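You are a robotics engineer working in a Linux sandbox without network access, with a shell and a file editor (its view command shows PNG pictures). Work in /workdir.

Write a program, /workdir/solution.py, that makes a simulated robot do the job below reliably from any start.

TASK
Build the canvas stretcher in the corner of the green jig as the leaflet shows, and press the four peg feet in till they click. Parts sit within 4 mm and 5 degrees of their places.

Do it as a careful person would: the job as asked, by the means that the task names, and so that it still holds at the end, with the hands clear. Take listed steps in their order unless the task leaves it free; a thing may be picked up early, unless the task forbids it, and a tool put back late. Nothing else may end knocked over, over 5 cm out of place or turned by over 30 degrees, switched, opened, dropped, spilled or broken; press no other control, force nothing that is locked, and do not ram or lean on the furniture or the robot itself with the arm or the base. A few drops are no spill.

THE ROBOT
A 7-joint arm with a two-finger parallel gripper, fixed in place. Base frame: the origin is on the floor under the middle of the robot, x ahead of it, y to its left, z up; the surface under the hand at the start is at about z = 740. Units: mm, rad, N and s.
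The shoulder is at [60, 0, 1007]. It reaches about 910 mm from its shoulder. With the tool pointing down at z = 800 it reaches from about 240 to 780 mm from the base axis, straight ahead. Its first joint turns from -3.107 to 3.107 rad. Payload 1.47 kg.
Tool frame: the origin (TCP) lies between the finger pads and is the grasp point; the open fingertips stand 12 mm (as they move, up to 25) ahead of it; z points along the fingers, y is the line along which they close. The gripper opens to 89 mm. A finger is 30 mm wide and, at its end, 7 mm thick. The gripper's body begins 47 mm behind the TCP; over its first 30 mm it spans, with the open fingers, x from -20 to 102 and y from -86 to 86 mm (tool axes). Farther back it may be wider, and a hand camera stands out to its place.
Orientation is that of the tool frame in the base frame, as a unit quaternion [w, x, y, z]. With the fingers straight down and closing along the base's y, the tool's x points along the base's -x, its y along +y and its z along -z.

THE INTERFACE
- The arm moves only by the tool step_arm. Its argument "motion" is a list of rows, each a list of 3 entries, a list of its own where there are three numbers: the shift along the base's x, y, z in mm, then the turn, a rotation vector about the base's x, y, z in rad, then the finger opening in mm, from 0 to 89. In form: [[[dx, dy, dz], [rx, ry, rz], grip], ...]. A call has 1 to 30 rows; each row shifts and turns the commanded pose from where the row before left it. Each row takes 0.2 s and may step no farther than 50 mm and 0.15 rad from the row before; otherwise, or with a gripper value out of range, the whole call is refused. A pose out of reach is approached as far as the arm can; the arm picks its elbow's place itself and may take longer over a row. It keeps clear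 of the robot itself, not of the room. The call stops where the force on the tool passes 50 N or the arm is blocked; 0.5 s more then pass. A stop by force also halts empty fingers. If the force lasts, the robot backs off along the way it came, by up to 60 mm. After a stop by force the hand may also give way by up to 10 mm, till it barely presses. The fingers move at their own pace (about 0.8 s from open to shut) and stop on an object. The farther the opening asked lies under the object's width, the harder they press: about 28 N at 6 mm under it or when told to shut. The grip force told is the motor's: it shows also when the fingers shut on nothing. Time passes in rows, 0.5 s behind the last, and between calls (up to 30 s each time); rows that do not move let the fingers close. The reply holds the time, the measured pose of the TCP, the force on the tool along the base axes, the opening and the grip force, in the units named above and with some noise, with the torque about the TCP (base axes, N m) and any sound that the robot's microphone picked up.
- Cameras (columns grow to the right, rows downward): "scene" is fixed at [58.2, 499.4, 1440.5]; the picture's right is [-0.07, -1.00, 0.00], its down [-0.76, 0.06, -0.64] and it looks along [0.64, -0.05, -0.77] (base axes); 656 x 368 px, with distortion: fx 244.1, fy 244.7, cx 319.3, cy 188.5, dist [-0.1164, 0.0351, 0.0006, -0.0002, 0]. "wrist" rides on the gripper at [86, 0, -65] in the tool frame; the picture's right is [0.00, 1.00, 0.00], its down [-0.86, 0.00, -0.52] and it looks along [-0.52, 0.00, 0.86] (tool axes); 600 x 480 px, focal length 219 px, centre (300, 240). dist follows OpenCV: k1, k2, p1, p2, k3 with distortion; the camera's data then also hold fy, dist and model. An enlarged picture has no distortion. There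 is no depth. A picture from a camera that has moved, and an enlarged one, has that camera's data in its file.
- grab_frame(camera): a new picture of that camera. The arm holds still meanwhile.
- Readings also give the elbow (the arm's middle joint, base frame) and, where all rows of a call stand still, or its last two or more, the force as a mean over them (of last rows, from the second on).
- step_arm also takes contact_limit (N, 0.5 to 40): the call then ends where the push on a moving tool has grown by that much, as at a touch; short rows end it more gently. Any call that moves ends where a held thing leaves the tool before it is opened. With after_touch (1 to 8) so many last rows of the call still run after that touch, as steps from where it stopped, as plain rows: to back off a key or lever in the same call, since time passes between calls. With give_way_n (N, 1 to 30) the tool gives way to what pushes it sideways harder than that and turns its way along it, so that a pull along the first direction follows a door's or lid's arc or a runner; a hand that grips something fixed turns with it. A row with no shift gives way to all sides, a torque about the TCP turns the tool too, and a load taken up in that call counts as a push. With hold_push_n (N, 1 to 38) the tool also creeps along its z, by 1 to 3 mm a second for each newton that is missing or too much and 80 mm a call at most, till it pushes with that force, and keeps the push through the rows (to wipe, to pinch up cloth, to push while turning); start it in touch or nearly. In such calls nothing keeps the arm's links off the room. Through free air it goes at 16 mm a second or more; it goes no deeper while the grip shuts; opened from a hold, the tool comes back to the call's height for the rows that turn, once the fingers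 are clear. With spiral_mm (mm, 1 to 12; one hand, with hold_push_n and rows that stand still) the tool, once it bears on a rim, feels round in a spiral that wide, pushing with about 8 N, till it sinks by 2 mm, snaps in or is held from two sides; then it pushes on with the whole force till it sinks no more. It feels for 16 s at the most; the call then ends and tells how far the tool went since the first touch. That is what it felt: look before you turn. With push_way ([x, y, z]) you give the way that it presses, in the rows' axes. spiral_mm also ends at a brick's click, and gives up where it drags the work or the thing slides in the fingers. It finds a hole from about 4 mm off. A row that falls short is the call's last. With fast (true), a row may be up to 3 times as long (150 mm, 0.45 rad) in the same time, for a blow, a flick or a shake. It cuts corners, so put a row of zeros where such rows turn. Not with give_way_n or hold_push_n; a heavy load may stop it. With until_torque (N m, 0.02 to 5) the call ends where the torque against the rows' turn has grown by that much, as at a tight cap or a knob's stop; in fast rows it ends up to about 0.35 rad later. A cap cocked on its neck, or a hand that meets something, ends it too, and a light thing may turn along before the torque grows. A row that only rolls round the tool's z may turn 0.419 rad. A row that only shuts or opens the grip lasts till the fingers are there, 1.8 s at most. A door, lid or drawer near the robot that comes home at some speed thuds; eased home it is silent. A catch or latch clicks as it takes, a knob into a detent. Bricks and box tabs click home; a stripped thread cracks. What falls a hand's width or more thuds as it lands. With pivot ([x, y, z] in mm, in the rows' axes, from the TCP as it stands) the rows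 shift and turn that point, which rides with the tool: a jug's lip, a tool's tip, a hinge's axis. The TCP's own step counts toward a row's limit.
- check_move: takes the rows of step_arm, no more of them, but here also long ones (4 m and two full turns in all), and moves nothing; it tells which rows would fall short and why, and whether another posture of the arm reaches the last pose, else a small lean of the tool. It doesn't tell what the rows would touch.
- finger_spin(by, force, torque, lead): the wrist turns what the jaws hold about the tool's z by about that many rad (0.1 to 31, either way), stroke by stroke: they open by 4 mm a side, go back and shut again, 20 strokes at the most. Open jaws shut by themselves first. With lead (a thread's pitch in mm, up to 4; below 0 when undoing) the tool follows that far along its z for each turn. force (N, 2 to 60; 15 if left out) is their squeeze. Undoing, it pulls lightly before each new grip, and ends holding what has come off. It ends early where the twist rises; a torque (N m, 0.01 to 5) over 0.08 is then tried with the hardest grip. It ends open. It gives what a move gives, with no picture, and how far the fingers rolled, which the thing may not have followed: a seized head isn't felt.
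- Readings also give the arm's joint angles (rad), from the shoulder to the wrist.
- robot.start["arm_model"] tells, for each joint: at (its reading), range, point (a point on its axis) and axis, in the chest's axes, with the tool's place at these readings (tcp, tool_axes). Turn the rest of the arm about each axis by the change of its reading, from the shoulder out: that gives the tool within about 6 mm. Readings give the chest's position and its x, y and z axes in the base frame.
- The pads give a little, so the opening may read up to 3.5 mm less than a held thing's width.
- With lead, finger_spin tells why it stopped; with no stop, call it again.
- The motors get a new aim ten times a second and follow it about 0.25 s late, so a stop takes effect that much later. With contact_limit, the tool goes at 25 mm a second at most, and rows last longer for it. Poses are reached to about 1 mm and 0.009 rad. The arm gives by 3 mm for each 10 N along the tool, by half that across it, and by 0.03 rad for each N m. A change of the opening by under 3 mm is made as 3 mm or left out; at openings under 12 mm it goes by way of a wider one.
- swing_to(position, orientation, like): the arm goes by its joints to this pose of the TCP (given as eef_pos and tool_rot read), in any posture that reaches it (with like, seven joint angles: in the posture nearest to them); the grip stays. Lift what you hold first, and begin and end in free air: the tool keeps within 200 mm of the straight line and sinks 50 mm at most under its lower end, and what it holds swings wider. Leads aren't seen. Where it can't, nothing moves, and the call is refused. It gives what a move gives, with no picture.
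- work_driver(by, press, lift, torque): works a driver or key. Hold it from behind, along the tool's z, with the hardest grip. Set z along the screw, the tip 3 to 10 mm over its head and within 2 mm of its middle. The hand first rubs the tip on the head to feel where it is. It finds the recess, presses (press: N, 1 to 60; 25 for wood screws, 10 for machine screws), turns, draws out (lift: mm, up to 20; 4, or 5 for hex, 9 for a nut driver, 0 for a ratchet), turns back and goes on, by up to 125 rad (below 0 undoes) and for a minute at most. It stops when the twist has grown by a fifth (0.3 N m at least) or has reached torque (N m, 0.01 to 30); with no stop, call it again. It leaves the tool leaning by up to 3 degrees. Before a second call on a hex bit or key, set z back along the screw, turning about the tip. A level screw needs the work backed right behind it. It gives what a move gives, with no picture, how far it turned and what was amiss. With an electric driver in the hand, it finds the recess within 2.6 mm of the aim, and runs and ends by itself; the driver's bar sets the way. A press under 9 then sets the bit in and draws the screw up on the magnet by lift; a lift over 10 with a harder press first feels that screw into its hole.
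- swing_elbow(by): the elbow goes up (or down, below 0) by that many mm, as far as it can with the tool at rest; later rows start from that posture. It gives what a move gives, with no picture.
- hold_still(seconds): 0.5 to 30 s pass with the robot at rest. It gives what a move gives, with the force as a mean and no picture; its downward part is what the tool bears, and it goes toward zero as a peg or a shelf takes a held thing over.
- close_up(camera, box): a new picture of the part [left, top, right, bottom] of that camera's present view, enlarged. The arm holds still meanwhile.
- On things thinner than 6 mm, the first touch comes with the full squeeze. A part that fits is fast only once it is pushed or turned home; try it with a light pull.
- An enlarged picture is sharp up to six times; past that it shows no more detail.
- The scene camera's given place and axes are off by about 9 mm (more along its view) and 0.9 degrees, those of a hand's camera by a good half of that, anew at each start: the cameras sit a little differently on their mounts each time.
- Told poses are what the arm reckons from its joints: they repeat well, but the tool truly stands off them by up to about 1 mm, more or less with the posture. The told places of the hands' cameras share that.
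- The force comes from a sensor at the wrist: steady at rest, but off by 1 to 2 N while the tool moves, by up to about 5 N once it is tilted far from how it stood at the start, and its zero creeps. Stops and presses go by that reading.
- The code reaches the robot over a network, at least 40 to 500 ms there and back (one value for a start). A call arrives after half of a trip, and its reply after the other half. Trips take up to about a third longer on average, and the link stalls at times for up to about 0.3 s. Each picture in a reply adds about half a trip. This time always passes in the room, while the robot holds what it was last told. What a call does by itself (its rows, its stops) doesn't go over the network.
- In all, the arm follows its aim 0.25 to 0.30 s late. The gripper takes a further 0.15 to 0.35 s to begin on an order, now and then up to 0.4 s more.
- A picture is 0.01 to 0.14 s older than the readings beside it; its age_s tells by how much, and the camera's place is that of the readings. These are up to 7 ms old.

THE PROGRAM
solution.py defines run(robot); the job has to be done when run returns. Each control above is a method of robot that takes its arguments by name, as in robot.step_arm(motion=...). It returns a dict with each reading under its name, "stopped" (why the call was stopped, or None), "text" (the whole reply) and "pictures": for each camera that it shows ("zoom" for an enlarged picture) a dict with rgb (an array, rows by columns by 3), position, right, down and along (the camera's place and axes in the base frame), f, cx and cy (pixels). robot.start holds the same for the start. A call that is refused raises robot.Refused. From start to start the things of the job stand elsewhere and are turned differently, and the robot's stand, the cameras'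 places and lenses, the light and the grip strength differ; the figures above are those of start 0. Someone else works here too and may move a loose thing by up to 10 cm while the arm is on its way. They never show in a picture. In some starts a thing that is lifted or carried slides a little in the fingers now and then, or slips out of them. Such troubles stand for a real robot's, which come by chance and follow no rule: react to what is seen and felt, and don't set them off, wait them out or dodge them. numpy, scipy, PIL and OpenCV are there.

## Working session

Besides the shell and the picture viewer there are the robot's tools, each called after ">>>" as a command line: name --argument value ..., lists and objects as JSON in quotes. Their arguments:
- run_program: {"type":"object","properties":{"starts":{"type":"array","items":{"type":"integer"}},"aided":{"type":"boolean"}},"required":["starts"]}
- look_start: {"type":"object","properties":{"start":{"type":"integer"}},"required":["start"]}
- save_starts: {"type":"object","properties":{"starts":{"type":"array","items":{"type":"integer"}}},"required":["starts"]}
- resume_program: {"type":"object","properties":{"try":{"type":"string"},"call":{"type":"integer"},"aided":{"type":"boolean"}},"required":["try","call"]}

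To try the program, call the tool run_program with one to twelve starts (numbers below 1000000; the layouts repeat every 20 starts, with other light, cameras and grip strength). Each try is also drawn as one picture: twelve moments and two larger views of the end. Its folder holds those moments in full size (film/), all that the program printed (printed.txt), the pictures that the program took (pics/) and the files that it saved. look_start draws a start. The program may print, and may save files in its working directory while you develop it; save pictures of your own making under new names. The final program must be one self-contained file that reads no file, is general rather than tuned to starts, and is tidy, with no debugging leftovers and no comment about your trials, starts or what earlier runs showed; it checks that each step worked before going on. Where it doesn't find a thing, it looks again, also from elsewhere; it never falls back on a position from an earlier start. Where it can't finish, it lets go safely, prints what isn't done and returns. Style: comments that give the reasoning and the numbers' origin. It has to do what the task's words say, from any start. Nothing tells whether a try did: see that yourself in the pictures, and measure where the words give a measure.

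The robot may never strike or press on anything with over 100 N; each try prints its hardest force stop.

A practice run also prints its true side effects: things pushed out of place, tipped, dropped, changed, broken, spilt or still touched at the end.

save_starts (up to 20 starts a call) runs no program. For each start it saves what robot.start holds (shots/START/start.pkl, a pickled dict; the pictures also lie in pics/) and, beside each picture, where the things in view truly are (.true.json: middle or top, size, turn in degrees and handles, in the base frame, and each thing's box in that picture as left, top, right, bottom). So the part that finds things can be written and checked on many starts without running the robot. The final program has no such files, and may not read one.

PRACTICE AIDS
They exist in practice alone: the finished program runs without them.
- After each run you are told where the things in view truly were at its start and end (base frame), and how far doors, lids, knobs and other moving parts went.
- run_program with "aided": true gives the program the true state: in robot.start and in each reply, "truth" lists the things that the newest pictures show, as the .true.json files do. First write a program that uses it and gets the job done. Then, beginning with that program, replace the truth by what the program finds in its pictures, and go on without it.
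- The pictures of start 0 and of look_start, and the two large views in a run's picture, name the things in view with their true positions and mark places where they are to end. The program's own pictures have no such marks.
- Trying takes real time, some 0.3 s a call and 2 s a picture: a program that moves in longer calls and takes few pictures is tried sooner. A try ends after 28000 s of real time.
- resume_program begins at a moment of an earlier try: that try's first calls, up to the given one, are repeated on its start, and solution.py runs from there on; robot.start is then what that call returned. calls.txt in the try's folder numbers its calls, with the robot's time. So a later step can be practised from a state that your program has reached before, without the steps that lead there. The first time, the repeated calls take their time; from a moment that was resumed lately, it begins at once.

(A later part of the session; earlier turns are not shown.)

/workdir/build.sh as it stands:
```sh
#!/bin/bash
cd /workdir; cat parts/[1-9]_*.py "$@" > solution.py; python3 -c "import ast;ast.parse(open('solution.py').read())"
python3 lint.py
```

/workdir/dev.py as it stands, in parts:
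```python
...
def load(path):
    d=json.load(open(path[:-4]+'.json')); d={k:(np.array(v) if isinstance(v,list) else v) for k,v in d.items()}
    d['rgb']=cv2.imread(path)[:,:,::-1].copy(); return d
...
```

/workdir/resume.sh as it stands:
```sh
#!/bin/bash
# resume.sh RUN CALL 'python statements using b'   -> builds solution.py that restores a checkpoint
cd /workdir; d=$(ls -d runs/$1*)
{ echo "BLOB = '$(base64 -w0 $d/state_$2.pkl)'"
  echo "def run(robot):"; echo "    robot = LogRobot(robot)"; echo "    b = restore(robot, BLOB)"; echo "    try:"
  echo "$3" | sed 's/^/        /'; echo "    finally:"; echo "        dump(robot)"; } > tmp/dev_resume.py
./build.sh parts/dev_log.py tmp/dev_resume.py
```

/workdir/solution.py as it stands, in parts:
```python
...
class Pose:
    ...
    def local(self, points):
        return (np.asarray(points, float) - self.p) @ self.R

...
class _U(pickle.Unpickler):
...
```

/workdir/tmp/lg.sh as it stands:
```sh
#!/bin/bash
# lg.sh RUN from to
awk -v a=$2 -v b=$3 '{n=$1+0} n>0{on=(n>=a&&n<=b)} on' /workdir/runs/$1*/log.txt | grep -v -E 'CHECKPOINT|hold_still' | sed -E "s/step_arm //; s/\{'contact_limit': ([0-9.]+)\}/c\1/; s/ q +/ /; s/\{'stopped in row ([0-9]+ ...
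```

```bash
cd /workdir && grep '##' runs/019*/log.txt | grep -v -E '## (carry|set_down|inspect)' | sed 's/^## //' | awk '/^CHECKPOINT/{printf "[%s] ",$2; next}{print}' | awk '/\[424\]/{exit} {print}' | cut -c1-200
```

```text
set_up [420.4 364.5 760.6] -45.06 mount [ 3.1  1.3  6.8 -0.3 -0.   0.4] 
survey peg f[261.2, 157.6, -11.2]/148 peg f[339.9, 161.9, -10.7]/-177 peg f[366.1, -162.7, -11.1]/-137 peg f[379.1, -45.0, -3.7]/-82 short[224.3, 3.5, -5.1]/90 short[286.1, -98.7, -4.6]/97 long [-214.
check_frame   jig [420.  364.2] -45.05 
[53] bring first long bar
pick_up long [-213.6, 2.9, -5.1]/94 w34/58 cost 0.0 hold [ 0.  0. 20.] lean 0
measure_held_bar [-0.2  0.  20. ] [ 1. -0.  0.]
measure_held_bar [-0.2  0.  20. ] [ 1. -0.  0.] 
check_frame 4.2,4.2,-22.8,-22.0  jig [420.1 364.2] -45.06 
[78] slide first long bar
check_frame *-0.5,-0.5,-0.3,-0.3  jig [420.2 364.2] -45.11 
slide bias -0.45 0.08 
[98] bring left short bar
pick_up short[224.1, 4.6, -5.2]/90 w34/58 cost 0.5 hold [32.  0. 20.] lean 0
measure_held_bar [-32.5   0.   19.4] [ 1. -0.  0.]
measure_held_bar [-32.5   0.   19.8] [ 1.    -0.     0.016] 
check_frame *-0.5,-0.5,-0.3,-0.3 | 4.0,5.6,-44.1,-44.1  jig [420.2 364.5] -45.09 
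[121] slide left short bar
check_frame *-0.5,-0.5,-0.3,-0.3 | 1.2,0.3,-43.7,-43.7  jig [420.  364.3] -45.08 
slide bias 0.85 0.42 
[136] slide left short bar
check_frame *-0.5,-0.5,-0.3,-0.5 | -0.2,-0.5,-27.4,-27.4  jig [420.  364.6] -45.06 
slide bias 1.16 0.55 
[153] slide left short bar
check_frame *-0.6,-0.6,-0.3,-0.4 | *-0.3,0.9,-0.6,-0.6  jig [420.1 364.9] -45.07 
slide bias 1.25 0.30 
[171] bring right short bar
pick_up short[287.0, -98.9, -5.5]/97 w34/58 cost 0.0 hold [ 0.  0. 20.] lean 0
TROUBLE in carry stopped in row 23: the held thing left the tool; the commanded pose is now the measured one
survey peg f[261.1, 157.8, -10.5]/148 peg f[339.8, 161.9, -10.2]/-175 peg f[366.3, -162.2, -11.3]/-135 peg f[378.7, -45.0, -4.6]/-84 long [-340.9, -11.4, -4.5]/94 cross[-275.5, -26.4, -4.9]/94 short[1
check_frame *-0.6,-0.6,-0.2,-0.3 | *-0.3,0.7,-0.5,-0.5  jig [420.  364.7] -45.04 
[209] bring right short bar
TROUBLE in inspect the short bar is not where it was
survey peg f[261.7, 157.1, -10.3]/148 peg f[340.0, 161.8, -10.5]/-177 peg f[365.7, -162.9, -10.6]/-135 peg f[378.6, -45.2, -4.1]/-82 short[183.7, -55.5, 5.2]/15 cross[-275.6, -26.5, -4.4]/94 long [-34
check_frame *-0.6,-0.6,-0.3,-0.4 | *-0.3,0.8,-0.2,-0.2  jig [420.1 364.6] -45.06 
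[232] bring right short bar
pick_up short[184.1, -55.4, 4.6]/16 w34/58 cost 0.0 hold [ 0.  0. 20.] lean 7
measure_held_bar [ 0.1  0.  20.5] [-1.  0.  0.]
measure_held_bar [-0.9 -0.  20.7] [-1.     0.     0.002] 
check_frame *-0.6,-0.6,-0.3,-0.4 | *-0.3,0.9,-0.4,-0.4 | -1.4,-0.9,-43.3,-43.3  jig [419.8 364.4] -45.05 
[257] slide right short bar
check_frame *-0.5,-0.5,-0.3,-0.4 | *-0.3,0.9,-0.6,-0.6 | 0.6,0.8,-42.7,-42.7  jig [419.4 364.2] -45.06 
slide bias 1.49 0.26 
[272] slide right short bar
check_frame *-0.5,-0.5,-0.3,-0.3 | *-0.3,1.0,-0.5,-0.5 | *-0.1,0.0,-0.0,-0.0  jig [420.  364.6] -45.08 
slide bias 0.93 0.21 
[290] bring cross brace
pick_up cross[-275.5, -26.3, -5.0]/94 w24/48 cost 0.0 hold [ 0.  0. 20.] lean 0
measure_held_bar [ 0.3  0.  19.3] [ 1. -0.  0.]
measure_held_bar [ 0.3  0.  19.3] [ 1. -0.  0.] 
check_frame *-0.6,-0.6,-0.3,-0.3 | *-0.3,0.8,-0.5,-0.5 | *-0.1,-0.1,-0.2,-0.2 | -1.0,-1.5,-22.6,-22.6  jig [420.  364.6] -45.05 
[316] slide cross brace
check_frame *-0.6,-0.6,-0.2,-0.4 | *-0.3,0.8,-0.5,-0.5 | *-0.1,-0.1,-0.2,-0.2 | 0.8,1.9,-22.6,-22.6  jig [419.9 364.5] -45.06 
slide bias 1.05 -0.11 
[331] slide cross brace
check_frame *-0.6,-0.6,-0.3,-0.4 | *-0.2,0.9,-0.3,-0.3 | *-0.1,-0.1,0.0,0.0 | *0.3,0.1,0.0,0.0  jig [420.1 364.7] -45.04 
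slide bias 1.17 0.02 
[349] bring second long bar
pick_up long [-340.5, -11.1, -4.9]/94 w34/58 cost 0.0 hold [ 0.  0. 20.] lean 0
measure_held_bar [ 0.5  0.  19.6] [ 1. -0.  0.]
measure_held_bar [ 0.1  0.  19.3] [ 1.    -0.     0.008] 
check_frame *-0.6,-0.6,-0.2,-0.3 | *-0.2,0.9,-0.5,-0.5 | *-0.1,-0.1,-0.2,-0.2 | *0.3,0.1,0.1,0.1 | -0.1,-0.1,-44.1,-44.5  jig [419.8 364.4] -45.03 
[373] slide second long bar
check_frame *-0.6,-0.6,-0.3,-0.4 | *-0.0,0.0,-0.4,-0.4 | *-0.1,0.2,-0.1,-0.1 | *0.3,0.2,0.1,0.1 | -0.3,-0.3,-14.3,-13.7  jig [419.9 364.6] -45.09 
slide bias 0.61 -0.00 
[391] slide second long bar
check_frame *-0.6,-0.6,-0.3,-0.3 | *0.0,-0.2,-0.4,-0.4 | *-0.1,0.3,-0.2,-0.2 | *0.3,0.1,0.1,0.1 | -0.1,-0.1,-1.6,-1.2  jig [419.9 364.7] -45.03 
slide bias 0.65 -0.01 
[409] slide second long bar
check_frame *-0.6,-0.6,-0.3,-0.4 | *0.2,0.3,-0.4,-0.4 | *-0.1,0.3,-0.1,-0.1 | *0.4,0.1,0.1,0.1 | *0.1,0.1,0.5,0.7  jig [419.8 364.7] -45.04 
slide bias 0.66 0.03 
```

```bash
cd /workdir && ./resume.sh 019 424 '
foot = b.feet[0]; arm = b.arm
pin_down = [b.jig.R @ rot(angle * DEG * Z) @ rot(np.pi / 2 * Y) for angle in range(0, 360, 30)]
goals = [Pose(foot.hole + (PEG_POINT + 1) * Z, R) for R in pin_down]
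b.fetch(Peg.name, lambda _: planting_grips(), goals, sink=9.0)
for off, mode in (((0,0,0),"sp"), ((0.7,0,0),"push"), ((0,1.2,0),"push"), ((-1.5,0,0),"push"), ((2.2,0,0),"sp"), ((0,-3,0),"sp"), ((-3,0,0),"sp"), ((0,1.2,0),"sp")):
    at_rim = b._aim_peg(foot.hole).moved(np.array(off, float))
    arm.arrive(at_rim.moved(4 * Z), -Z)
    f0 = arm.force
    arm.move(at_rim.moved(-9 * Z), step=0.7, touch=2.5)
    print(off, mode, "touch depth %.1f" % (at_rim.p[2] - arm.pose.p[2]), (arm.pose.p - at_rim.p).round(1), (arm.force - f0).round(1))
    if mode == "sp":
        r = robot.step_arm(motion=[[[0,0,0],[0,0,0],0]] * 3, hold_push_n=8, spiral_mm=4, push_way=[0,0,-1])
        arm.reply = r; arm.aim = arm.pose
        print({k: v for k, v in r.items() if k not in ("text", "pictures", "joint angles", "elbow", "chest position", "chest axes", "tool_rot")})
    else:
        for lim in (5, 8):
            if at_rim.p[2] - arm.pose.p[2] < 5:
                arm.move(at_rim.moved(-14 * Z), step=0.7, touch=lim)
                print("  lim", lim, (arm.pose.p - at_rim.p).round(1), (arm.force - f0).round(1))
    print("  end", (arm.pose.p - at_rim.p).round(1), (arm.force - f0).round(1))
    arm.shift(14 * Z, step=2)
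' && cat > /dev/null
```

```text
(no output)
```

>>> resume_program --try "019" --call 424

```text
refused: try: one of 010_start15, 010_start18, 010_start10, 011_start0, 012_start0, 013_start0, 014_start0, 015_start0, 016_start0, 017_start0, 018_start0, 019_start0
```

>>> resume_program --try "019_start0" --call 424

```text
start 0: the program crashed; ended at 721 s after 35 calls; force stops 0; side effects: st foot2 is still touched; picture: runs/020_start0/film.png
truly, at the start (base frame, mm): long bar middle [172.0, 597.0, 755.0], turned -131.0 degrees; long bar middle [271.0, 517.0, 755.0], turned -131.0 degrees; cross brace middle [207.0, 541.0, 755.0], turned -131.0 degrees; short bar middle [582.0, 209.0, 755.0], turned -135.0 degrees; short bar middle [553.0, 92.0, 755.0], turned -128.0 degrees; peg foot middle [559.0, -9.0, 749.0], turned 0.0 degrees; peg foot middle [654.0, 60.0, 755.0], turned 54.0 degrees; peg foot middle [716.0, 296.0, 749.0], turned -76.0 degrees; peg foot middle [771.0, 242.0, 749.0], turned -43.0 degrees; corner jig middle [421.0, 364.0, 754.0], turned -45.0 degrees; short bar board middle [626.0, 159.0, 749.0], turned -45.0 degrees
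truly, at the end (base frame, mm): long bar middle [369.0, 323.0, 769.0], turned 135.0 degrees; long bar middle [496.0, 437.0, 769.0], turned -45.0 degrees; cross brace middle [433.0, 380.0, 769.0], turned -139.0 degrees; short bar middle [351.0, 460.0, 769.0], turned -135.0 degrees; short bar middle [512.0, 301.0, 769.0], turned -139.0 degrees; peg foot middle [559.0, -9.0, 749.0], turned 0.0 degrees; peg foot middle [653.0, 60.0, 755.0], turned 127.0 degrees; peg foot middle [409.0, 519.0, 830.0], turned 165.0 degrees; peg foot middle [771.0, 242.0, 749.0], turned -43.0 degrees; corner jig middle [420.0, 369.0, 754.0], turned -45.0 degrees; long bar board middle [220.0, 556.0, 743.0], turned -41.0 degrees; stretcher leaflet middle [724.0, 499.0, 873.0], turned -47.0 degrees; yellow towel middle [176.0, 864.0, 762.0], its own corners [[105.0, 855.0, 741.0], [138.0, 769.0, 768.0], [175.0, 768.0, 741.0], [319.0, 918.0, 743.0]], 28% lying open
(0, 0, 0) sp touch depth 6.5 [-0.1  0.5 -6.5] [0.1 0.2 0.9]
{'stopped': None, 'time': 712.0, 'eef_pos': [402.6, 519.8, 802.5], 'wrist_force': [1.5, 3.6, 7.2], 'mean force': [-1.92, -0.55, 8.62], 'wrist_torque': [-0.13, -0.12, -0.19], 'width': 18.7, 'grip_force': 27.9, "joints allow a turn about the tool's z of": [0.873, -5.411], 'the tool went since the first touch': [7.9, -4.6, -0.1]}
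  end [ 8.1 -4.1 -6.7] [2.6 1.8 6.4]
Traceback (most recent call last):
  File "solution.py", line 2088, in run
    at_rim = b._aim_peg(foot.hole).moved(np.array(off, float))
             ~~~~~~~~~~^^^^^^^^^^^
  File "solution.py", line 2047, in g
    try: r = f(self, *a, **k)
             ~^^^^^^^^^^^^^^^
  File "solution.py", line 1935, in _aim_peg
    raise Trouble("the hole is not to be seen under the peg")
<run_path>.Trouble: the hole is not to be seen under the peg
```

```bash
cd /workdir && ./resume.sh 019 424 '
foot = b.feet[0]; arm = b.arm
pin_down = [b.jig.R @ rot(angle * DEG * Z) @ rot(np.pi / 2 * Y) for angle in range(0, 360, 30)]
goals = [Pose(foot.hole + (PEG_POINT + 1) * Z, R) for R in pin_down]
b.fetch(Peg.name, lambda _: planting_grips(), goals, sink=9.0)
for off, mode in (((0.7,0,0),"push"), ((0,1.2,0),"push"), ((-1.2,0,0),"push"), ((0,-1.2,0),"push"), ((1.2,0,0),"push"), ((-1.8,0,0),"push"), ((0,1.8,0),"push"), ((1.2,0,0),"sp"), ((2.5,0,0),"sp"), ((0,-3,0),"sp"), ((-3,0,0),"sp")):
    at_rim = b._aim_peg(foot.hole).moved(np.array(off, float))
    arm.arrive(at_rim.moved(4 * Z), -Z)
    f0 = arm.force
    arm.move(at_rim.moved(-9 * Z), step=0.7, touch=2.5)
    print(off, mode, "touch", (arm.pose.p - at_rim.p).round(1), (arm.force - f0).round(1))
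    if at_rim.p[2] - arm.pose.p[2] > 4:
        pass
    elif mode == "sp":
        r = robot.step_arm(motion=[[[0,0,0],[0,0,0],0]] * 3, hold_push_n=8, spiral_mm=3, push_way=[0,0,-1])
        arm.reply = r; arm.aim = arm.pose
        print({k: v for k, v in r.items() if k in ("stopped", "time", "the tool went since the first touch")})
    else:
        for k in range(8):
            if at_rim.p[2] - arm.pose.p[2] < 4 and (arm.force - f0)[2] < 9:
                arm.shift(-1.5 * Z)
                print("     ", (arm.pose.p - at_rim.p).round(1), (arm.force - f0).round(1))
    print("  end", (arm.pose.p - at_rim.p).round(1), (arm.force - f0).round(1))
    arm.true_up()
    arm.shift(14 * Z, step=2)
b.robot.hold_still(seconds=0.5)
' && cat > /dev/null
```

```text
(no output)
```

>>> resume_program --try "019_start0" --call 424

```text
start 0: the program crashed; ended at 738 s after 56 calls; force stops 0; side effects: st foot2 is still touched; picture: runs/021_start0/film.png
truly, at the start (base frame, mm): long bar middle [172.0, 597.0, 755.0], turned -131.0 degrees; long bar middle [271.0, 517.0, 755.0], turned -131.0 degrees; cross brace middle [207.0, 541.0, 755.0], turned -131.0 degrees; short bar middle [582.0, 209.0, 755.0], turned -135.0 degrees; short bar middle [553.0, 92.0, 755.0], turned -128.0 degrees; peg foot middle [559.0, -9.0, 749.0], turned 0.0 degrees; peg foot middle [654.0, 60.0, 755.0], turned 54.0 degrees; peg foot middle [716.0, 296.0, 749.0], turned -76.0 degrees; peg foot middle [771.0, 242.0, 749.0], turned -43.0 degrees; corner jig middle [421.0, 364.0, 754.0], turned -45.0 degrees; short bar board middle [626.0, 159.0, 749.0], turned -45.0 degrees
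truly, at the end (base frame, mm): long bar middle [372.0, 322.0, 769.0], turned 135.0 degrees; long bar middle [491.0, 441.0, 769.0], turned -45.0 degrees; cross brace middle [431.0, 382.0, 769.0], turned -135.0 degrees; short bar middle [354.0, 459.0, 769.0], turned -135.0 degrees; short bar middle [509.0, 304.0, 769.0], turned -135.0 degrees; peg foot middle [559.0, -9.0, 749.0], turned 0.0 degrees; peg foot middle [653.0, 60.0, 755.0], turned 127.0 degrees; peg foot middle [414.0, 518.0, 824.0], turned 165.0 degrees; peg foot middle [771.0, 242.0, 749.0], turned -43.0 degrees; corner jig middle [421.0, 365.0, 754.0], turned -45.0 degrees; long bar board middle [220.0, 556.0, 743.0], turned -41.0 degrees; stretcher leaflet middle [724.0, 499.0, 873.0], turned -47.0 degrees; yellow towel middle [176.0, 864.0, 762.0], its own corners [[105.0, 855.0, 741.0], [138.0, 769.0, 768.0], [175.0, 768.0, 741.0], [319.0, 918.0, 743.0]], 28% lying open
(0.7, 0, 0) push touch [-0.2  0.4 -8.2] [ 0.5 -0.2  0.8]
  end [-0.2  0.4 -8.2] [ 0.5 -0.2  0.8]
(0, 1.2, 0) push touch [ 0.6 -0.2 -0.9] [ 0.  -0.5  0.7]
      [ 0.8  0.3 -0.5] [ 0.7 -1.4  3.5]
      [ 0.8  0.3 -0.5] [ 0.2 -1.8  5.1]
      [ 0.8  0.1 -0.6] [-0.7 -2.9  8.2]
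      [ 0.9  0.2 -0.7] [-1.5 -3.9 10.2]
  end [ 0.9  0.2 -0.7] [-1.5 -3.9 10.2]
(-1.2, 0, 0) push touch [-0.3  0.9  1.1] [ 1.7  0.1 -4.7]
      [-0.4  0.5  1. ] [ 1.7  0.6 -2.1]
      [-0.4  0.6  1. ] [ 0.5 -1.1  0. ]
      [-0.5  0.5  0.9] [ 0.5 -0.3  2.8]
      [-0.5  0.5  0.9] [-0.1 -1.2  4.6]
      [-0.5  0.6  0.8] [-0.7 -1.8  6.3]
      [-0.5  0.6  0.7] [-2.  -3.2  9.9]
  end [-0.5  0.6  0.7] [-2.  -3.2  9.9]
Traceback (most recent call last):
  File "solution.py", line 2088, in run
    at_rim = b._aim_peg(foot.hole).moved(np.array(off, float))
             ~~~~~~~~~~^^^^^^^^^^^
  File "solution.py", line 2047, in g
    try: r = f(self, *a, **k)
             ~^^^^^^^^^^^^^^^
  File "solution.py", line 1935, in _aim_peg
    raise Trouble("the hole is not to be seen under the peg")
<run_path>.Trouble: the hole is not to be seen under the peg
```

```bash
cd /workdir && grep -E '##|close_up' runs/021*/log.txt | tail -14 | cut -c1-150; cat tmp/v.py; ./py - <<'E'
import pickle,glob
S=pickle.load(open(glob.glob('runs/021*/shots.pkl')[0],'rb'))
print([s['n'] for s in S])
E
```

```text
## inspect peg f[262.2, 157.6, -10.5]/149 
## pick_up peg f[262.2, 157.6, -10.5]/149 w19/41 cost 0.0 hold [-6.  0. 21.] lean 23
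436 close_up {'camera': 'wrist', 'box': [246, 181, 346, 261]}
## carry 
445 close_up {'camera': 'wrist', 'box': [235, 255, 350, 347]}
## _aim_peg in hand [ 0.6 -0.6 21.2] [-0.93  0.01  0.37] hole off [0.1 0.1 0. ] 
451 close_up {'camera': 'wrist', 'box': [231, 256, 351, 352]}
## _aim_peg in hand [ 2.2 -0.4 19.5] [-0.92  0.01  0.39] hole off [-0.2 -0.2  0. ] 
461 close_up {'camera': 'wrist', 'box': [235, 256, 347, 346]}
## _aim_peg in hand [ 2.8 -0.8 19.2] [-0.92  0.    0.4 ] hole off [ 0.2 -0.1  0. ] 
473 close_up {'camera': 'wrist', 'box': [236, 256, 345, 343]}
476 close_up {'camera': 'wrist', 'box': [235, 257, 347, 347]}
479 close_up {'camera': 'wrist', 'box': [235, 256, 349, 347]}
## TROUBLE in _aim_peg the hole is not to be seen under the peg
from off import *
d=sys.argv[1]; S=load_run(glob.glob('/workdir/runs/%s*'%d)[0]); ns=[int(a) for a in sys.argv[3:]]
print([s.n for s in S])
by={s.n:s for s in S}
ims=[label(u8((by[n] if n>=0 else S[n]).rgb).copy(),n) for n in ns]
if ims: grid(ims,int(sys.argv[2]),sc=1.0 if len(ims)<=4 else 0.7)
[427, 431, 436, 445, 451, 461, 473, 476, 479]
```

```bash
cd /workdir && ./py tmp/v.py 021 2 445 451 461 473; tmp/lg.sh 021 444 473 120 | grep -v '##'
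```

```text
[427, 431, 436, 445, 451, 461, 473, 476, 479]
444 n2 d[ 0. 0. 23.] g0 -> [392.4, 524.9, 847.4] F [-1.1, 1.7, 0.9] w 18.7 
445 close_up 'box': [235, 255, 350, 347]}
446 n5 d[ 1.1 -0.7 -30.3] w0.02 g0 -> [394.3, 524.0, 817.1] F [-1.2, 2.1, 1.0] w 18.7 
447 n4 d[-0.1 0.3 -3. ] w0.01 g0 -> [394.5, 524.1, 813.7] F [-1.3, 2.0, 1.0] w 18.7 
448 n19 d[ 0. 0. -13.] g0 c2.5 -> [394.0, 524.7, 802.1] F [-0.8, 1.8, 1.8] w 18.7 r19 TOUCH
449 n7 d[ 0. 0. 14.] g0 -> [393.9, 524.0, 816.2] F [-1.2, 2.0, 0.9] w 18.7 
450 n3 d[ 0. 0. 31.7] g0 -> [394.1, 523.5, 847.7] F [-1.2, 1.9, 1.0] w 18.7 
451 close_up 'box': [231, 256, 351, 352]}
452 n5 d[ 0.3 0.5 -32. ] w0.03 g0 -> [394.4, 524.4, 815.4] F [-1.4, 1.8, 1.0] w 18.7 
453 n4 d[-0.1 0.8 -3. ] g0 -> [394.3, 525.5, 812.9] F [-0.9, 1.9, 0.9] w 18.7 
454 n19 d[ 0. 0. -13.] g0 c2.5 -> [394.9, 525.0, 807.9] F [-0.9, 1.4, 1.6] w 18.7 r10 TOUCH
455 n1 d[ 0. 0. -1.5] g0 -> [395.1, 525.5, 808.3] F [-0.2, 0.5, 4.4] w 18.7 
456 n1 d[ 0. 0. -1.5] g0 -> [395.1, 525.5, 808.3] F [-0.7, 0.1, 6.0] w 18.7 
457 n1 d[ 0. 0. -1.5] g0 -> [395.1, 525.3, 808.2] F [-1.6, -1.0, 9.1] w 18.7 
458 n1 d[ 0. 0. -1.5] g0 -> [395.2, 525.4, 808.1] F [-2.4, -2.0, 11.1] w 18.7 
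459 n7 d[ 0. 0. 14.] g0 -> [393.8, 525.9, 816.7] F [-1.1, 2.1, 1.0] w 18.7 
460 n2 d[ 0. 0. 24.1] g0 -> [394.1, 524.8, 840.2] F [-0.7, 2.0, 0.7] w 18.7 
461 close_up 'box': [235, 256, 347, 346]}
462 n5 d[ -1.7 -1.7 -31. ] w0.02 g0 -> [392.6, 524.3, 809.5] F [-1.1, 1.9, 1.4] w 18.7 
463 n4 d[ 0.9 -0.6 -3. ] w0.01 g0 -> [392.9, 524.7, 809.4] F [-2.9, 1.9, 6.9] w 18.7 
464 n19 d[ 0. 0. -13.] g0 c2.5 -> [393.2, 524.6, 809.3] F [-1.2, 2.0, 2.2] w 18.7 r3 TOUCH
465 n1 d[ 0. 0. -1.5] g0 -> [393.1, 524.2, 809.2] F [-1.2, 2.5, 4.8] w 18.7 
466 n1 d[ 0. 0. -1.5] g0 -> [393.1, 524.3, 809.2] F [-2.4, 0.8, 6.9] w 18.7 
467 n1 d[ 0. 0. -1.5] g0 -> [393.0, 524.2, 809.1] F [-2.4, 1.6, 9.7] w 18.7 
468 n1 d[ 0. 0. -1.5] g0 -> [393.0, 524.2, 809.1] F [-3.0, 0.7, 11.5] w 18.7 
469 n1 d[ 0. 0. -1.5] g0 -> [393.0, 524.3, 809.0] F [-3.6, 0.1, 13.2] w 18.7 
470 n1 d[ 0. 0. -1.5] g0 -> [393.0, 524.3, 808.9] F [-4.9, -1.3, 16.8] w 18.7 
471 n7 d[ 0. 0. 14.] g0 -> [393.8, 523.5, 814.4] F [-1.2, 1.9, 0.8] w 18.7 
472 n2 d[ 0. 0. 22.7] g0 -> [393.7, 523.3, 836.2] F [-1.2, 1.9, 0.6] w 18.7 
473 close_up 'box': [236, 256, 345, 343]}
```

View /workdir/tmp/a.png

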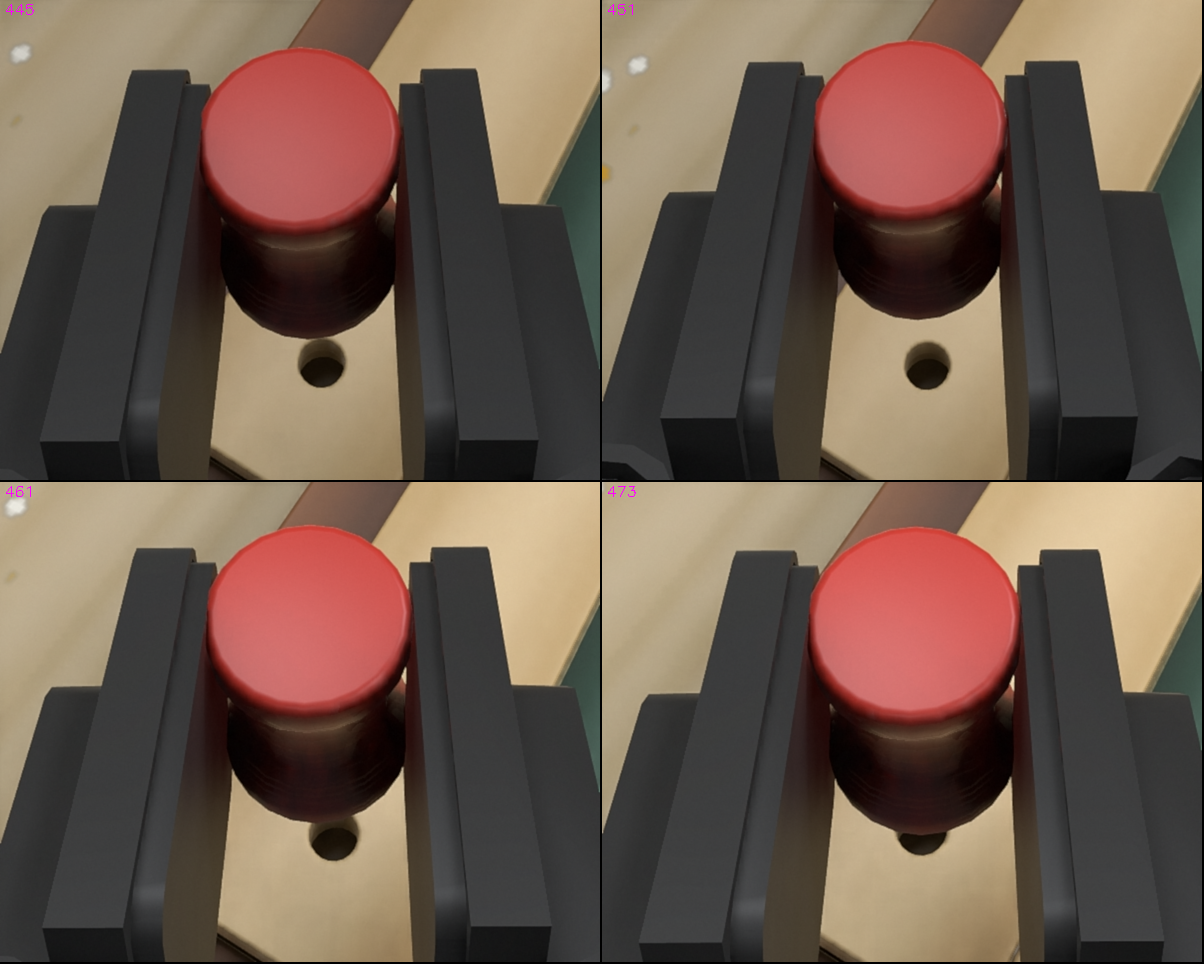

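```bash
cd /workdir && ./resume.sh 019 424 '
foot = b.feet[0]; arm = b.arm
pin_down = [b.jig.R @ rot(angle * DEG * Z) @ rot(np.pi / 2 * Y) for angle in range(0, 360, 30)]
goals = [Pose(foot.hole + (PEG_POINT + 1) * Z, R) for R in pin_down]
b.fetch(Peg.name, lambda _: planting_grips(), goals, sink=9.0)
for off, sp, push in (((0,1.2,0),2,6), ((1.0,0,0),2,6), ((-1.0,0,0),2,6), ((0,-1.0,0),2,4), ((2.0,0,0),3,4), ((0,-2,0),3,6), ((-2,0,0),3,8), ((0,2,0),3,8), ((0.7,0.7,0),3,8), ((-0.7,0.7,0),3,3)):
    at_rim = b._aim_peg(foot.hole); c = at_rim.p.copy(); at_rim = at_rim.moved(np.array(off, float))
    arm.arrive(at_rim.moved(4 * Z), -Z)
    f0 = arm.force
    arm.move(at_rim.moved(-9 * Z), step=0.7, touch=2.5)
    print(off, sp, push, "aim", c.round(1), "touch", (arm.pose.p - c).round(1), (arm.force - f0).round(1))
    if at_rim.p[2] - arm.pose.p[2] < 4:
        t = arm.reply["time"]
        r = robot.step_arm(motion=[[[0,0,0],[0,0,0],0]], hold_push_n=push, spiral_mm=sp, push_way=[0,0,-1])
        arm.reply = r; arm.aim = arm.pose
        print("    %.1fs" % (r["time"] - t), r["stopped"], r.get("the tool went since the first touch"), "end", (arm.pose.p - c).round(1), (arm.force - f0).round(1))
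    arm.shift(18 * Z, step=2)
    arm.true_up()
arm.shift(30 * Z)
b.robot.hold_still(seconds=0.5)
' && cat > /dev/null
```

```text
(no output)
```

>>> resume_program --try "019_start0" --call 424

```text
start 0: the program crashed; ended at 777 s after 54 calls; force stops 0; side effects: st foot2 is still touched; picture: runs/022_start0/film.png
truly, at the start (base frame, mm): long bar middle [172.0, 597.0, 755.0], turned -131.0 degrees; long bar middle [271.0, 517.0, 755.0], turned -131.0 degrees; cross brace middle [207.0, 541.0, 755.0], turned -131.0 degrees; short bar middle [582.0, 209.0, 755.0], turned -135.0 degrees; short bar middle [553.0, 92.0, 755.0], turned -128.0 degrees; peg foot middle [559.0, -9.0, 749.0], turned 0.0 degrees; peg foot middle [654.0, 60.0, 755.0], turned 54.0 degrees; peg foot middle [716.0, 296.0, 749.0], turned -76.0 degrees; peg foot middle [771.0, 242.0, 749.0], turned -43.0 degrees; corner jig middle [421.0, 364.0, 754.0], turned -45.0 degrees; short bar board middle [626.0, 159.0, 749.0], turned -45.0 degrees
truly, at the end (base frame, mm): long bar middle [367.0, 318.0, 769.0], turned 136.0 degrees; long bar middle [493.0, 434.0, 769.0], turned -45.0 degrees; cross brace middle [430.0, 376.0, 769.0], turned -137.0 degrees; short bar middle [348.0, 454.0, 769.0], turned -135.0 degrees; short bar middle [509.0, 298.0, 769.0], turned -137.0 degrees; peg foot middle [559.0, -9.0, 749.0], turned 0.0 degrees; peg foot middle [653.0, 60.0, 755.0], turned 127.0 degrees; peg foot middle [413.0, 520.0, 834.0], turned 160.0 degrees; peg foot middle [771.0, 242.0, 749.0], turned -43.0 degrees; corner jig middle [420.0, 365.0, 754.0], turned -45.0 degrees; long bar board middle [220.0, 556.0, 743.0], turned -41.0 degrees; stretcher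 leaflet middle [724.0, 499.0, 873.0], turned -47.0 degrees; yellow towel middle [176.0, 864.0, 762.0], its own corners [[105.0, 855.0, 741.0], [138.0, 769.0, 768.0], [175.0, 768.0, 741.0], [319.0, 918.0, 743.0]], 28% lying open
(0, 1.2, 0) 2 6 aim [394.4 524.4 808.1] touch [ 0.9  0.7 -1.7] [ 0.7 -1.5 -0.5]
    17.5s None [-0.7, -0.6, 0.1] end [-0.1 -0.5 -5.4] [-0.6  1.6  4.5]
(1.0, 0, 0) 2 6 aim [395.  520.7 808.4] touch [ 1.1  0.2 -5.3] [-0.1  0.3  1.1]
(-1.0, 0, 0) 2 6 aim [395.2 520.9 808.8] touch [-1.1 -0.  -5.8] [0.5 0.2 0.8]
(0, -1.0, 0) 2 4 aim [393.6 520.9 808.9] touch [ 0.7 -0.9 -2.1] [0.  0.  0.1]
    17.9s None [2.9, -1.1, 0.0] end [ 3.6 -1.4 -6.3] [1.  1.3 3. ]
Traceback (most recent call last):
  File "solution.py", line 2088, in run
    at_rim = b._aim_peg(foot.hole); c = at_rim.p.copy(); at_rim = at_rim.moved(np.array(off, float))
  File "solution.py", line 2047, in g
    try: r = f(self, *a, **k)
             ~^^^^^^^^^^^^^^^
  File "solution.py", line 1935, in _aim_peg
    raise Trouble("the hole is not to be seen under the peg")
<run_path>.Trouble: the hole is not to be seen under the peg
```

```bash
cd /workdir && tmp/lg.sh 019 142 150 130 | grep -v '##'; echo; tmp/lg.sh 019 159 168 130 | grep -v '##'; echo; tmp/lg.sh 019 379 388 130 | grep -v '##'; echo; tmp/lg.sh 019 398 406 130 | grep -v '##'; echo;  tmp/lg.sh 019 415 421 130 | grep -v '##'
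```

```text
142 n4 d[1.8 1.8 0. ] g58 -> [321.6, 425.6, 796.9] F [-0.1, -0.1, 0.0] w 58.1 
143 n3 d[ 1.3 2.3 -0.8] w0.01 g58 -> [321.7, 428.3, 795.8] F [-0.2, 0.2, 0.2] w 58.1 
144 n1 d[0. 0. 0.] g0 -> [322.2, 428.0, 794.7] F [0.5, -2.1, 0.4] w 34.0 
145 n4 d[ 2.1 2.1 -0.8] g0 c3.0 -> [325.0, 430.4, 794.7] F [1.8, -1.7, 0.2] w 34.0 
146 n5 d[3. 2.6 0. ] w0.01 g0 c3.0 -> [326.3, 431.8, 794.9] F [0.8, -2.9, 1.1] w 34.0 
147 n19 d[23.5 23.4 0. ] g0 c3.0 -> [334.8, 439.9, 794.9] F [1.0, -1.4, 0.8] w 34.0 r9 TOUCH
148 n1 d[0. 0. 0.] g58 -> [335.0, 440.7, 794.8] F [-0.1, 0.0, 0.2] w 58.1 
149 n3 d[ 0. 0. 45.] g58 -> [334.6, 441.1, 839.3] F [-0.1, 0.2, 0.1] w 58.1 

159 n4 d[1.8 1.8 0. ] g58 -> [333.3, 437.8, 795.7] F [-0.3, 0.1, 0.0] w 58.1 
160 n3 d[1.7 1.9 0.4] g58 -> [334.3, 438.7, 795.7] F [-0.2, -0.1, 0.0] w 58.1 
161 n1 d[0. 0. 0.] g0 -> [334.3, 438.7, 795.7] F [0.0, -0.7, 0.4] w 34.0 
162 n4 d[2.1 2.1 0.2] g0 c3.0 -> [336.4, 440.6, 795.8] F [0.0, 0.0, 0.6] w 34.0 
163 n5 d[2.6 3.1 0. ] g0 c3.0 -> [338.8, 443.8, 795.9] F [-0.1, -1.2, 0.8] w 34.0 
164 n10 d[12. 12. 0.] g0 c3.0 -> [350.6, 455.7, 795.9] F [0.9, -0.8, 0.0] w 34.0 
165 n16 d[4.2 4.2 0. ] g0 c3.0 -> [353.5, 458.4, 795.7] F [0.2, -0.9, 0.3] w 34.0 r12 TOUCH
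166 n1 d[0. 0. 0.] g58 -> [353.5, 458.4, 795.8] F [-0.2, 0.3, 0.3] w 58.1 
167 n3 d[ 0. 0. 45.] g58 -> [353.3, 458.6, 841.1] F [-0.3, -0.1, -0.1] w 58.1 

379 n10 d[ 0. 0. -28.] g58 c4.0 -> [302.5, 320.6, 796.1] F [-0.3, 0.1, 0.3] w 57.5 
380 n4 d[1.8 1.8 0. ] g58 -> [303.7, 321.8, 796.5] F [-0.4, 0.2, 0.2] w 57.5 
381 n3 d[ 1.3 2.2 -0.4] g58 -> [304.9, 324.2, 796.3] F [-0.5, -0.1, 0.3] w 57.5 
382 n1 d[0. 0. 0.] g0 -> [304.8, 324.2, 796.4] F [-0.5, -0.1, 0.7] w 34.0 
383 n4 d[2.2 2.1 0.9] g0 c3.0 -> [307.1, 325.9, 796.2] F [-0.2, -0.1, 0.2] w 34.0 
384 n5 d[2.8 2.9 0. ] g0 c3.0 -> [309.7, 329.5, 796.5] F [-0.8, -0.4, 0.5] w 34.0 
385 n19 d[23.9 23.8 0. ] g0 c3.0 -> [327.1, 346.8, 796.4] F [-0.2, -0.2, -0.2] w 34.0 r15 TOUCH
386 n1 d[0. 0. 0.] g58 -> [327.0, 346.8, 796.4] F [-0.3, 0.0, -0.1] w 58.1 
387 n3 d[ 0. 0. 45.] g58 -> [327.0, 346.5, 842.5] F [-0.1, 0.2, 0.0] w 58.1 
388 n1 d[0. 0. 8.6] g58 -> [327.2, 346.4, 850.6] F [-0.3, 0.1, -0.3] w 58.1 

398 n3 d[2. 1.6 0.1] g58 -> [327.8, 347.3, 795.9] F [-0.2, -0.1, 0.0] w 58.1 
399 n1 d[0. 0. 0.] g0 -> [327.7, 347.3, 795.8] F [-0.6, 0.0, 0.3] w 34.0 
400 n4 d[2.3 1.9 0.3] g0 c3.0 -> [330.4, 349.0, 796.2] F [-0.2, 0.0, 0.1] w 34.0 
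401 n5 d[2.6 3.1 0. ] g0 c3.0 -> [332.7, 351.9, 795.9] F [-0.2, -0.2, 0.0] w 34.0 
402 n2 d[2.5 2.5 0. ] g0 c3.0 -> [335.2, 354.9, 795.9] F [-0.5, -0.4, 0.5] w 34.0 
403 n15 d[4.2 4.2 0. ] g0 c3.0 -> [336.2, 355.6, 796.0] F [-0.1, 0.0, 0.4] w 34.0 r5 TOUCH
404 n1 d[0. 0. 0.] g58 -> [336.3, 355.4, 795.9] F [0.0, -0.2, 0.2] w 58.1 
405 n3 d[ 0. 0. 45.] g58 -> [336.3, 355.5, 841.7] F [-0.3, 0.0, 0.0] w 58.1 
406 n1 d[0. 0. 9.2] g58 -> [336.3, 355.3, 850.4] F [-0.2, 0.0, 0.2] w 58.1 

415 n4 d[1.8 1.8 0. ] g58 -> [334.1, 354.4, 796.0] F [-0.2, -0.1, -0.1] w 58.1 
416 n3 d[2.3 1.3 0.1] g58 -> [337.3, 355.2, 796.4] F [-0.1, -0.2, 0.0] w 58.1 
417 n1 d[0. 0. 0.] g0 -> [337.2, 355.1, 796.3] F [-0.1, 0.0, 0.1] w 34.0 
418 n11 d[2.9 2.7 0.8] g0 c3.0 -> [338.3, 356.3, 796.3] F [-0.7, -0.5, -0.1] w 34.0 r9 TOUCH
419 n1 d[0. 0. 0.] g58 -> [338.4, 356.3, 796.3] F [-0.1, -0.2, -0.1] w 58.1 
420 n3 d[ 0. 0. 45.] g58 -> [337.9, 356.0, 841.4] F [-0.3, -0.4, 0.0] w 58.1 
421 n1 d[0. 0. 9.1] g58 -> [337.9, 355.8, 850.5] F [-0.3, -0.2, -0.2] w 58.1 
```

```bash
cd /workdir && tmp/lg.sh 019 648 693 140 | grep -v -E 'close_up|## (carry|inspect)'
```

```text
648 swing_to -> [687.3, 143.3, 850.2] F [-0.5, -0.1, 1.2] w 58.1 [ 0.2 0.5 0. 1.8 0.3 0.6 -0.9] 
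649 n1 d[ -0.2 0.8 -25.5] w0.01 g58 -> [686.8, 144.7, 824.9] F [-0.3, 0.0, 0.8] w 58.1 
651 n1 d[ 0. 0. 26.] g58 -> [686.8, 145.0, 851.2] F [-0.3, 0.1, 1.0] w 58.1 
652 swing_to -> [770.6, 238.3, 850.5] F [-0.3, -0.3, 0.7] w 58.1 [ 0.3 1.1 -0. 0.7 0.1 1.2 -0.5] 
653 n1 d[ -0.3 -0.6 -14.3] g58 -> [769.6, 237.7, 836.1] F [-0.5, 0.0, 0.1] w 58.1 
## put_aside peg foot
## pick_up peg f[339.9, 162.3, -10.5]/-178 w38/60 cost 1.9 hold [ 6. 5. 18.] lean 15
655 n1 d[0. 0. 0.] g60 -> [769.7, 237.6, 836.1] F [-0.2, -0.2, 0.8] w 58.1 
657 n1 d[ -2.8 0.7 -22.5] w0.09 g60 -> [767.9, 237.6, 814.0] F [-0.4, -0.4, 0.6] w 61.2 
659 n4 d[ -0.9 -0.1 -11.2] w0.06 g60 -> [765.8, 237.9, 802.8] F [-0.4, -0.2, 0.7] w 61.2 
660 n4 d[ 0.8 0.4 -3. ] w0.01 g60 -> [766.6, 238.1, 799.6] F [-0.3, 0.1, 1.2] w 61.2 
661 n10 d[ 0. 0. -28.] g60 c4.0 -> [767.0, 238.2, 771.5] F [-0.4, 0.1, 0.7] w 61.2 
662 n18 d[ 0. 0. -10.3] g60 c2.5 -> [766.7, 238.2, 766.7] F [-0.6, 0.1, 1.5] w 61.2 r12 TOUCH
663 n1 d[0. 0. 3.3] g60 -> [766.7, 238.1, 769.7] F [-0.3, -0.1, 0.7] w 61.2 
664 n1 d[0. 0. 0.] g0 -> [766.7, 238.2, 769.7] F [-0.4, -0.2, 0.8] w 38.1 
666 n10 d[-106. -36.8 37.4] w0.08 g0 -> [660.7, 201.3, 807.2] F [-0.2, -0.1, 0.4] w 38.1 
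## set_down 
667 n1 d[0. 0. 0.] g0 -> [661.2, 201.2, 807.4] F [-0.1, 0.1, 0.9] w 38.1 
668 n7 d[ 0. 0. -26.1] g0 c4.0 -> [660.2, 201.7, 781.9] F [-0.3, -0.2, 1.0] w 38.1 
669 n13 d[ 0. 0. -10.] g0 c3.0 -> [660.7, 201.0, 776.5] F [-0.6, -0.1, 1.6] w 38.1 r10 TOUCH
670 n1 d[0. 0. 0.] g52 -> [660.7, 201.0, 776.5] F [-0.2, -0.1, 0.8] w 51.7 
671 n3 d[ 0. 0. 45.] g52 -> [661.2, 201.2, 821.3] F [-0.5, -0.1, 0.8] w 51.7 
## plant far right peg
674 n4 d[-83.6 -91.3 9.1] w0.09 g52 -> [576.9, 110.1, 830.4] F [-0.3, -0.3, 0.9] w 51.7 
677 n3 d[79.6 79.6 25.5] w0.35 g52 -> [656.5, 190.1, 856.1] F [-0.3, -0.2, 0.6] w 51.7 
## pick_up peg f[289.8, 62.7, -4.2]/179 w19/41 cost 0.0 hold [-6. 0. 21.] lean 23
679 n1 d[0. 0. 0.] g41 -> [656.6, 189.9, 856.4] F [-0.2, -0.3, 0.1] w 40.5 
680 swing_to -> [674.1, 198.7, 850.7] F [-0.6, -0.4, -0.5] w 40.5 [ 0.2 1. -0. 0.9 0.4 1.5 0.9] 
681 n1 d[ -0.5 -0.1 -28.3] g41 -> [673.1, 198.4, 822.9] F [-0.4, -0.8, 0.4] w 40.5 
683 n4 d[ -0.3 0.8 -10.2] w0.01 g41 -> [672.5, 199.4, 811.8] F [-0.6, -0.5, 0.3] w 40.5 
684 n4 d[ 0.7 0. -3. ] w0.01 g41 -> [673.4, 199.2, 809.2] F [-0.3, -0.6, 0.2] w 40.5 
685 n10 d[ 0. 0. -28.] g41 c4.0 -> [673.1, 199.0, 781.4] F [-0.4, -0.4, 0.1] w 40.5 
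686 n14 d[ 0. 0. -8.] g41 c2.5 -> [673.4, 199.2, 774.8] F [-0.6, -0.5, 0.9] w 40.5 r14 TOUCH
687 n1 d[0. 0. 0.] g0 -> [673.9, 198.7, 775.9] F [-1.1, -1.5, 3.3] w 18.7 
689 n30 d[-87.4 113.5 56.8] w2.29 g0 -> [586.5, 312.8, 832.0] F [-1.4, 0.1, 1.8] w 18.7 
690 n7 d[-12.1 31.7 -6.4] w0.69 g0 -> [574.2, 344.0, 824.9] F [-1.4, -0.2, 0.9] w 18.7 
691 n2 d[ 0. 0. 23.] g0 -> [573.5, 344.6, 847.7] F [-1.8, -0.3, 0.5] w 18.7 
## _aim_peg in hand [ 1.3 -0.9 21.6] [-0.93 0.02 0.36] hole off [-0.1 -0.6 0. ] 
693 n5 d[ 1. -1.3 -31.3] w0.02 g0 -> [575.3, 344.0, 816.9] F [-1.7, -0.3, 0.6] w 18.7 
```

```bash
cd /workdir && cat off.py | head -40; cat > tmp/st.py <<'E'
from off import *
import solution as S_, io
def state(run, n):
    class R: pass
    with open(glob.glob('/workdir/runs/%s*/state_%d.pkl'%(run,n))[0],'rb') as f:
        return S_._U(f).load()
E
./py - <<'E'
import sys; sys.path.insert(0,'tmp')
from st import *
for n in (53,209,232,500,533,563,752,829,1021):
    s=state('019',n); j=s['jig']
    print(n,'rack',[j.local(b[0]).round(0)[:2].tolist()+[round(np.degrees(np.arctan2(b[1,1],b[1,0]))%90)] for b in s['rack']],'boards',[(j.local(b[0]).round(0)[:2].tolist(),b[4].round(0)[:2].tolist()) for b in s['boards']])
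E
```

```text
import pickle, glob, json, sys, os
import numpy as np, cv2
src=''.join(open(f).read() for f in sorted(glob.glob('/workdir/parts/[1-9]_*.py')))
open('/workdir/tmp/_lib.py','w').write(src)
sys.path.insert(0,'/workdir/tmp')
from _lib import *
def load_run(d, final_mount=True):
    raw=pickle.load(open(d+'/shots.pkl','rb')); out=[]
    for r in raw:
        pic=dict(r['pic']); pic['rgb']=cv2.imdecode(np.frombuffer(r['png'],np.uint8),1)
        s=Shot(pic, (raw[-1]['mount'] if final_mount else r['mount'])*([1,1,1,100,100,100] if int(d.split('/')[-1][:3])<=10 else 1), r['hand']); s.n=r['n']; s.tool=Pose(*r['tool']); s.width=r['width']; s.jig=None if r['jig'] is None else Pose(*r['jig']); out.append(s)
    return out
def survey(i):
    return load_run(glob.glob('/workdir/runs/0[01][09]_start%d'%i)[0])
def truth(i):
    T=[]
    for f in glob.glob('/workdir/shots/%d/pics/*.true.json'%(i%20)):
        for t in json.load(open(f))['things']:
            if not any(t['name']==u['name'] and t['centre']==u['centre'] for u in T): T.append(t)
    return T
def u8(a): return np.clip(a,0,255).astype(np.uint8)
def save(name, rgb): cv2.imwrite('/workdir/tmp/'+name, u8(rgb)[...,::-1])
def grid(ims, cols, name='a.png', sc=1.0):
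    ims=[cv2.resize(u8(i),None,fx=sc,fy=sc,interpolation=cv2.INTER_AREA) if sc!=1 else u8(i) for i in ims]
    h=max(i.shape[0] for i in ims)+2;w=max(i.shape[1] for i in ims)+2
    M=np.zeros(((len(ims)+cols-1)//cols*h,cols*w,3),np.uint8)
    for k,i in enumerate(ims): M[k//cols*h:k//cols*h+i.shape[0],k%cols*w:k%cols*w+i.shape[1]]=i if i.ndim==3 else i[...,None]
    save(name,M)
def draw_pts(im, px, col=(255,0,255), r=1):
    for p in px:
        if np.abs(p).max()<5000: cv2.circle(im,(int(round(p[0]*8)),int(round(p[1]*8))),int(r*8),col,-1,cv2.LINE_AA,3)
def draw_boxes(im, shot, bx, col=(255,0,255)):
    for b in bx:
        px=shot.project(corners(b[None]))
        for i in range(8):
            for k in (1,2,4):
                if not i&k: cv2.line(im,tuple(int(v*8) for v in px[i].clip(-3000,3000)),tuple(int(v*8) for v in px[i|k].clip(-3000,3000)),col,1,cv2.LINE_AA,3)
def label(im,t): cv2.putText(im,str(t),(4,14),0,.5,(255,0,255),1); return im
def parts_of(i):
    S=survey(i); k=[j for j,s in enumerate(S) if s.jig is not None][0]
53 rack [[356.0, 0.0, 45]] boards [([291.0, 0.0], [118.0, 94.0]), ([-268.0, -6.0], [140.0, 103.0])]
209 rack [[356.0, 1.0, 45]] boards [([291.0, 0.0], [118.0, 94.0]), ([-265.0, -5.0], [140.0, 107.0])]
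232 rack [[357.0, 0.0, 45]] boards [([291.0, 0.0], [120.0, 94.0]), ([-265.0, -6.0], [140.0, 107.0])]
500 rack [[357.0, 0.0, 45]] boards [([291.0, 1.0], [119.0, 94.0]), ([-265.0, -6.0], [140.0, 107.0])]
533 rack [[357.0, 1.0, 45]] boards [([291.0, -0.0], [118.0, 94.0]), ([-265.0, -5.0], [140.0, 107.0])]
563 rack [[357.0, 0.0, 45]] boards [([291.0, 0.0], [120.0, 94.0]), ([-265.0, -6.0], [140.0, 107.0])]
752 rack [[357.0, 5.0, 45]] boards [([291.0, 5.0], [119.0, 94.0]), ([-266.0, -4.0], [140.0, 107.0])]
829 rack [[357.0, 5.0, 45]] boards [([291.0, 5.0], [119.0, 94.0]), ([-266.0, -4.0], [140.0, 107.0])]
1021 rack [[355.0, 6.0, 45]] boards [([290.0, 5.0], [120.0, 95.0]), ([-266.0, -4.0], [140.0, 107.0])]
```

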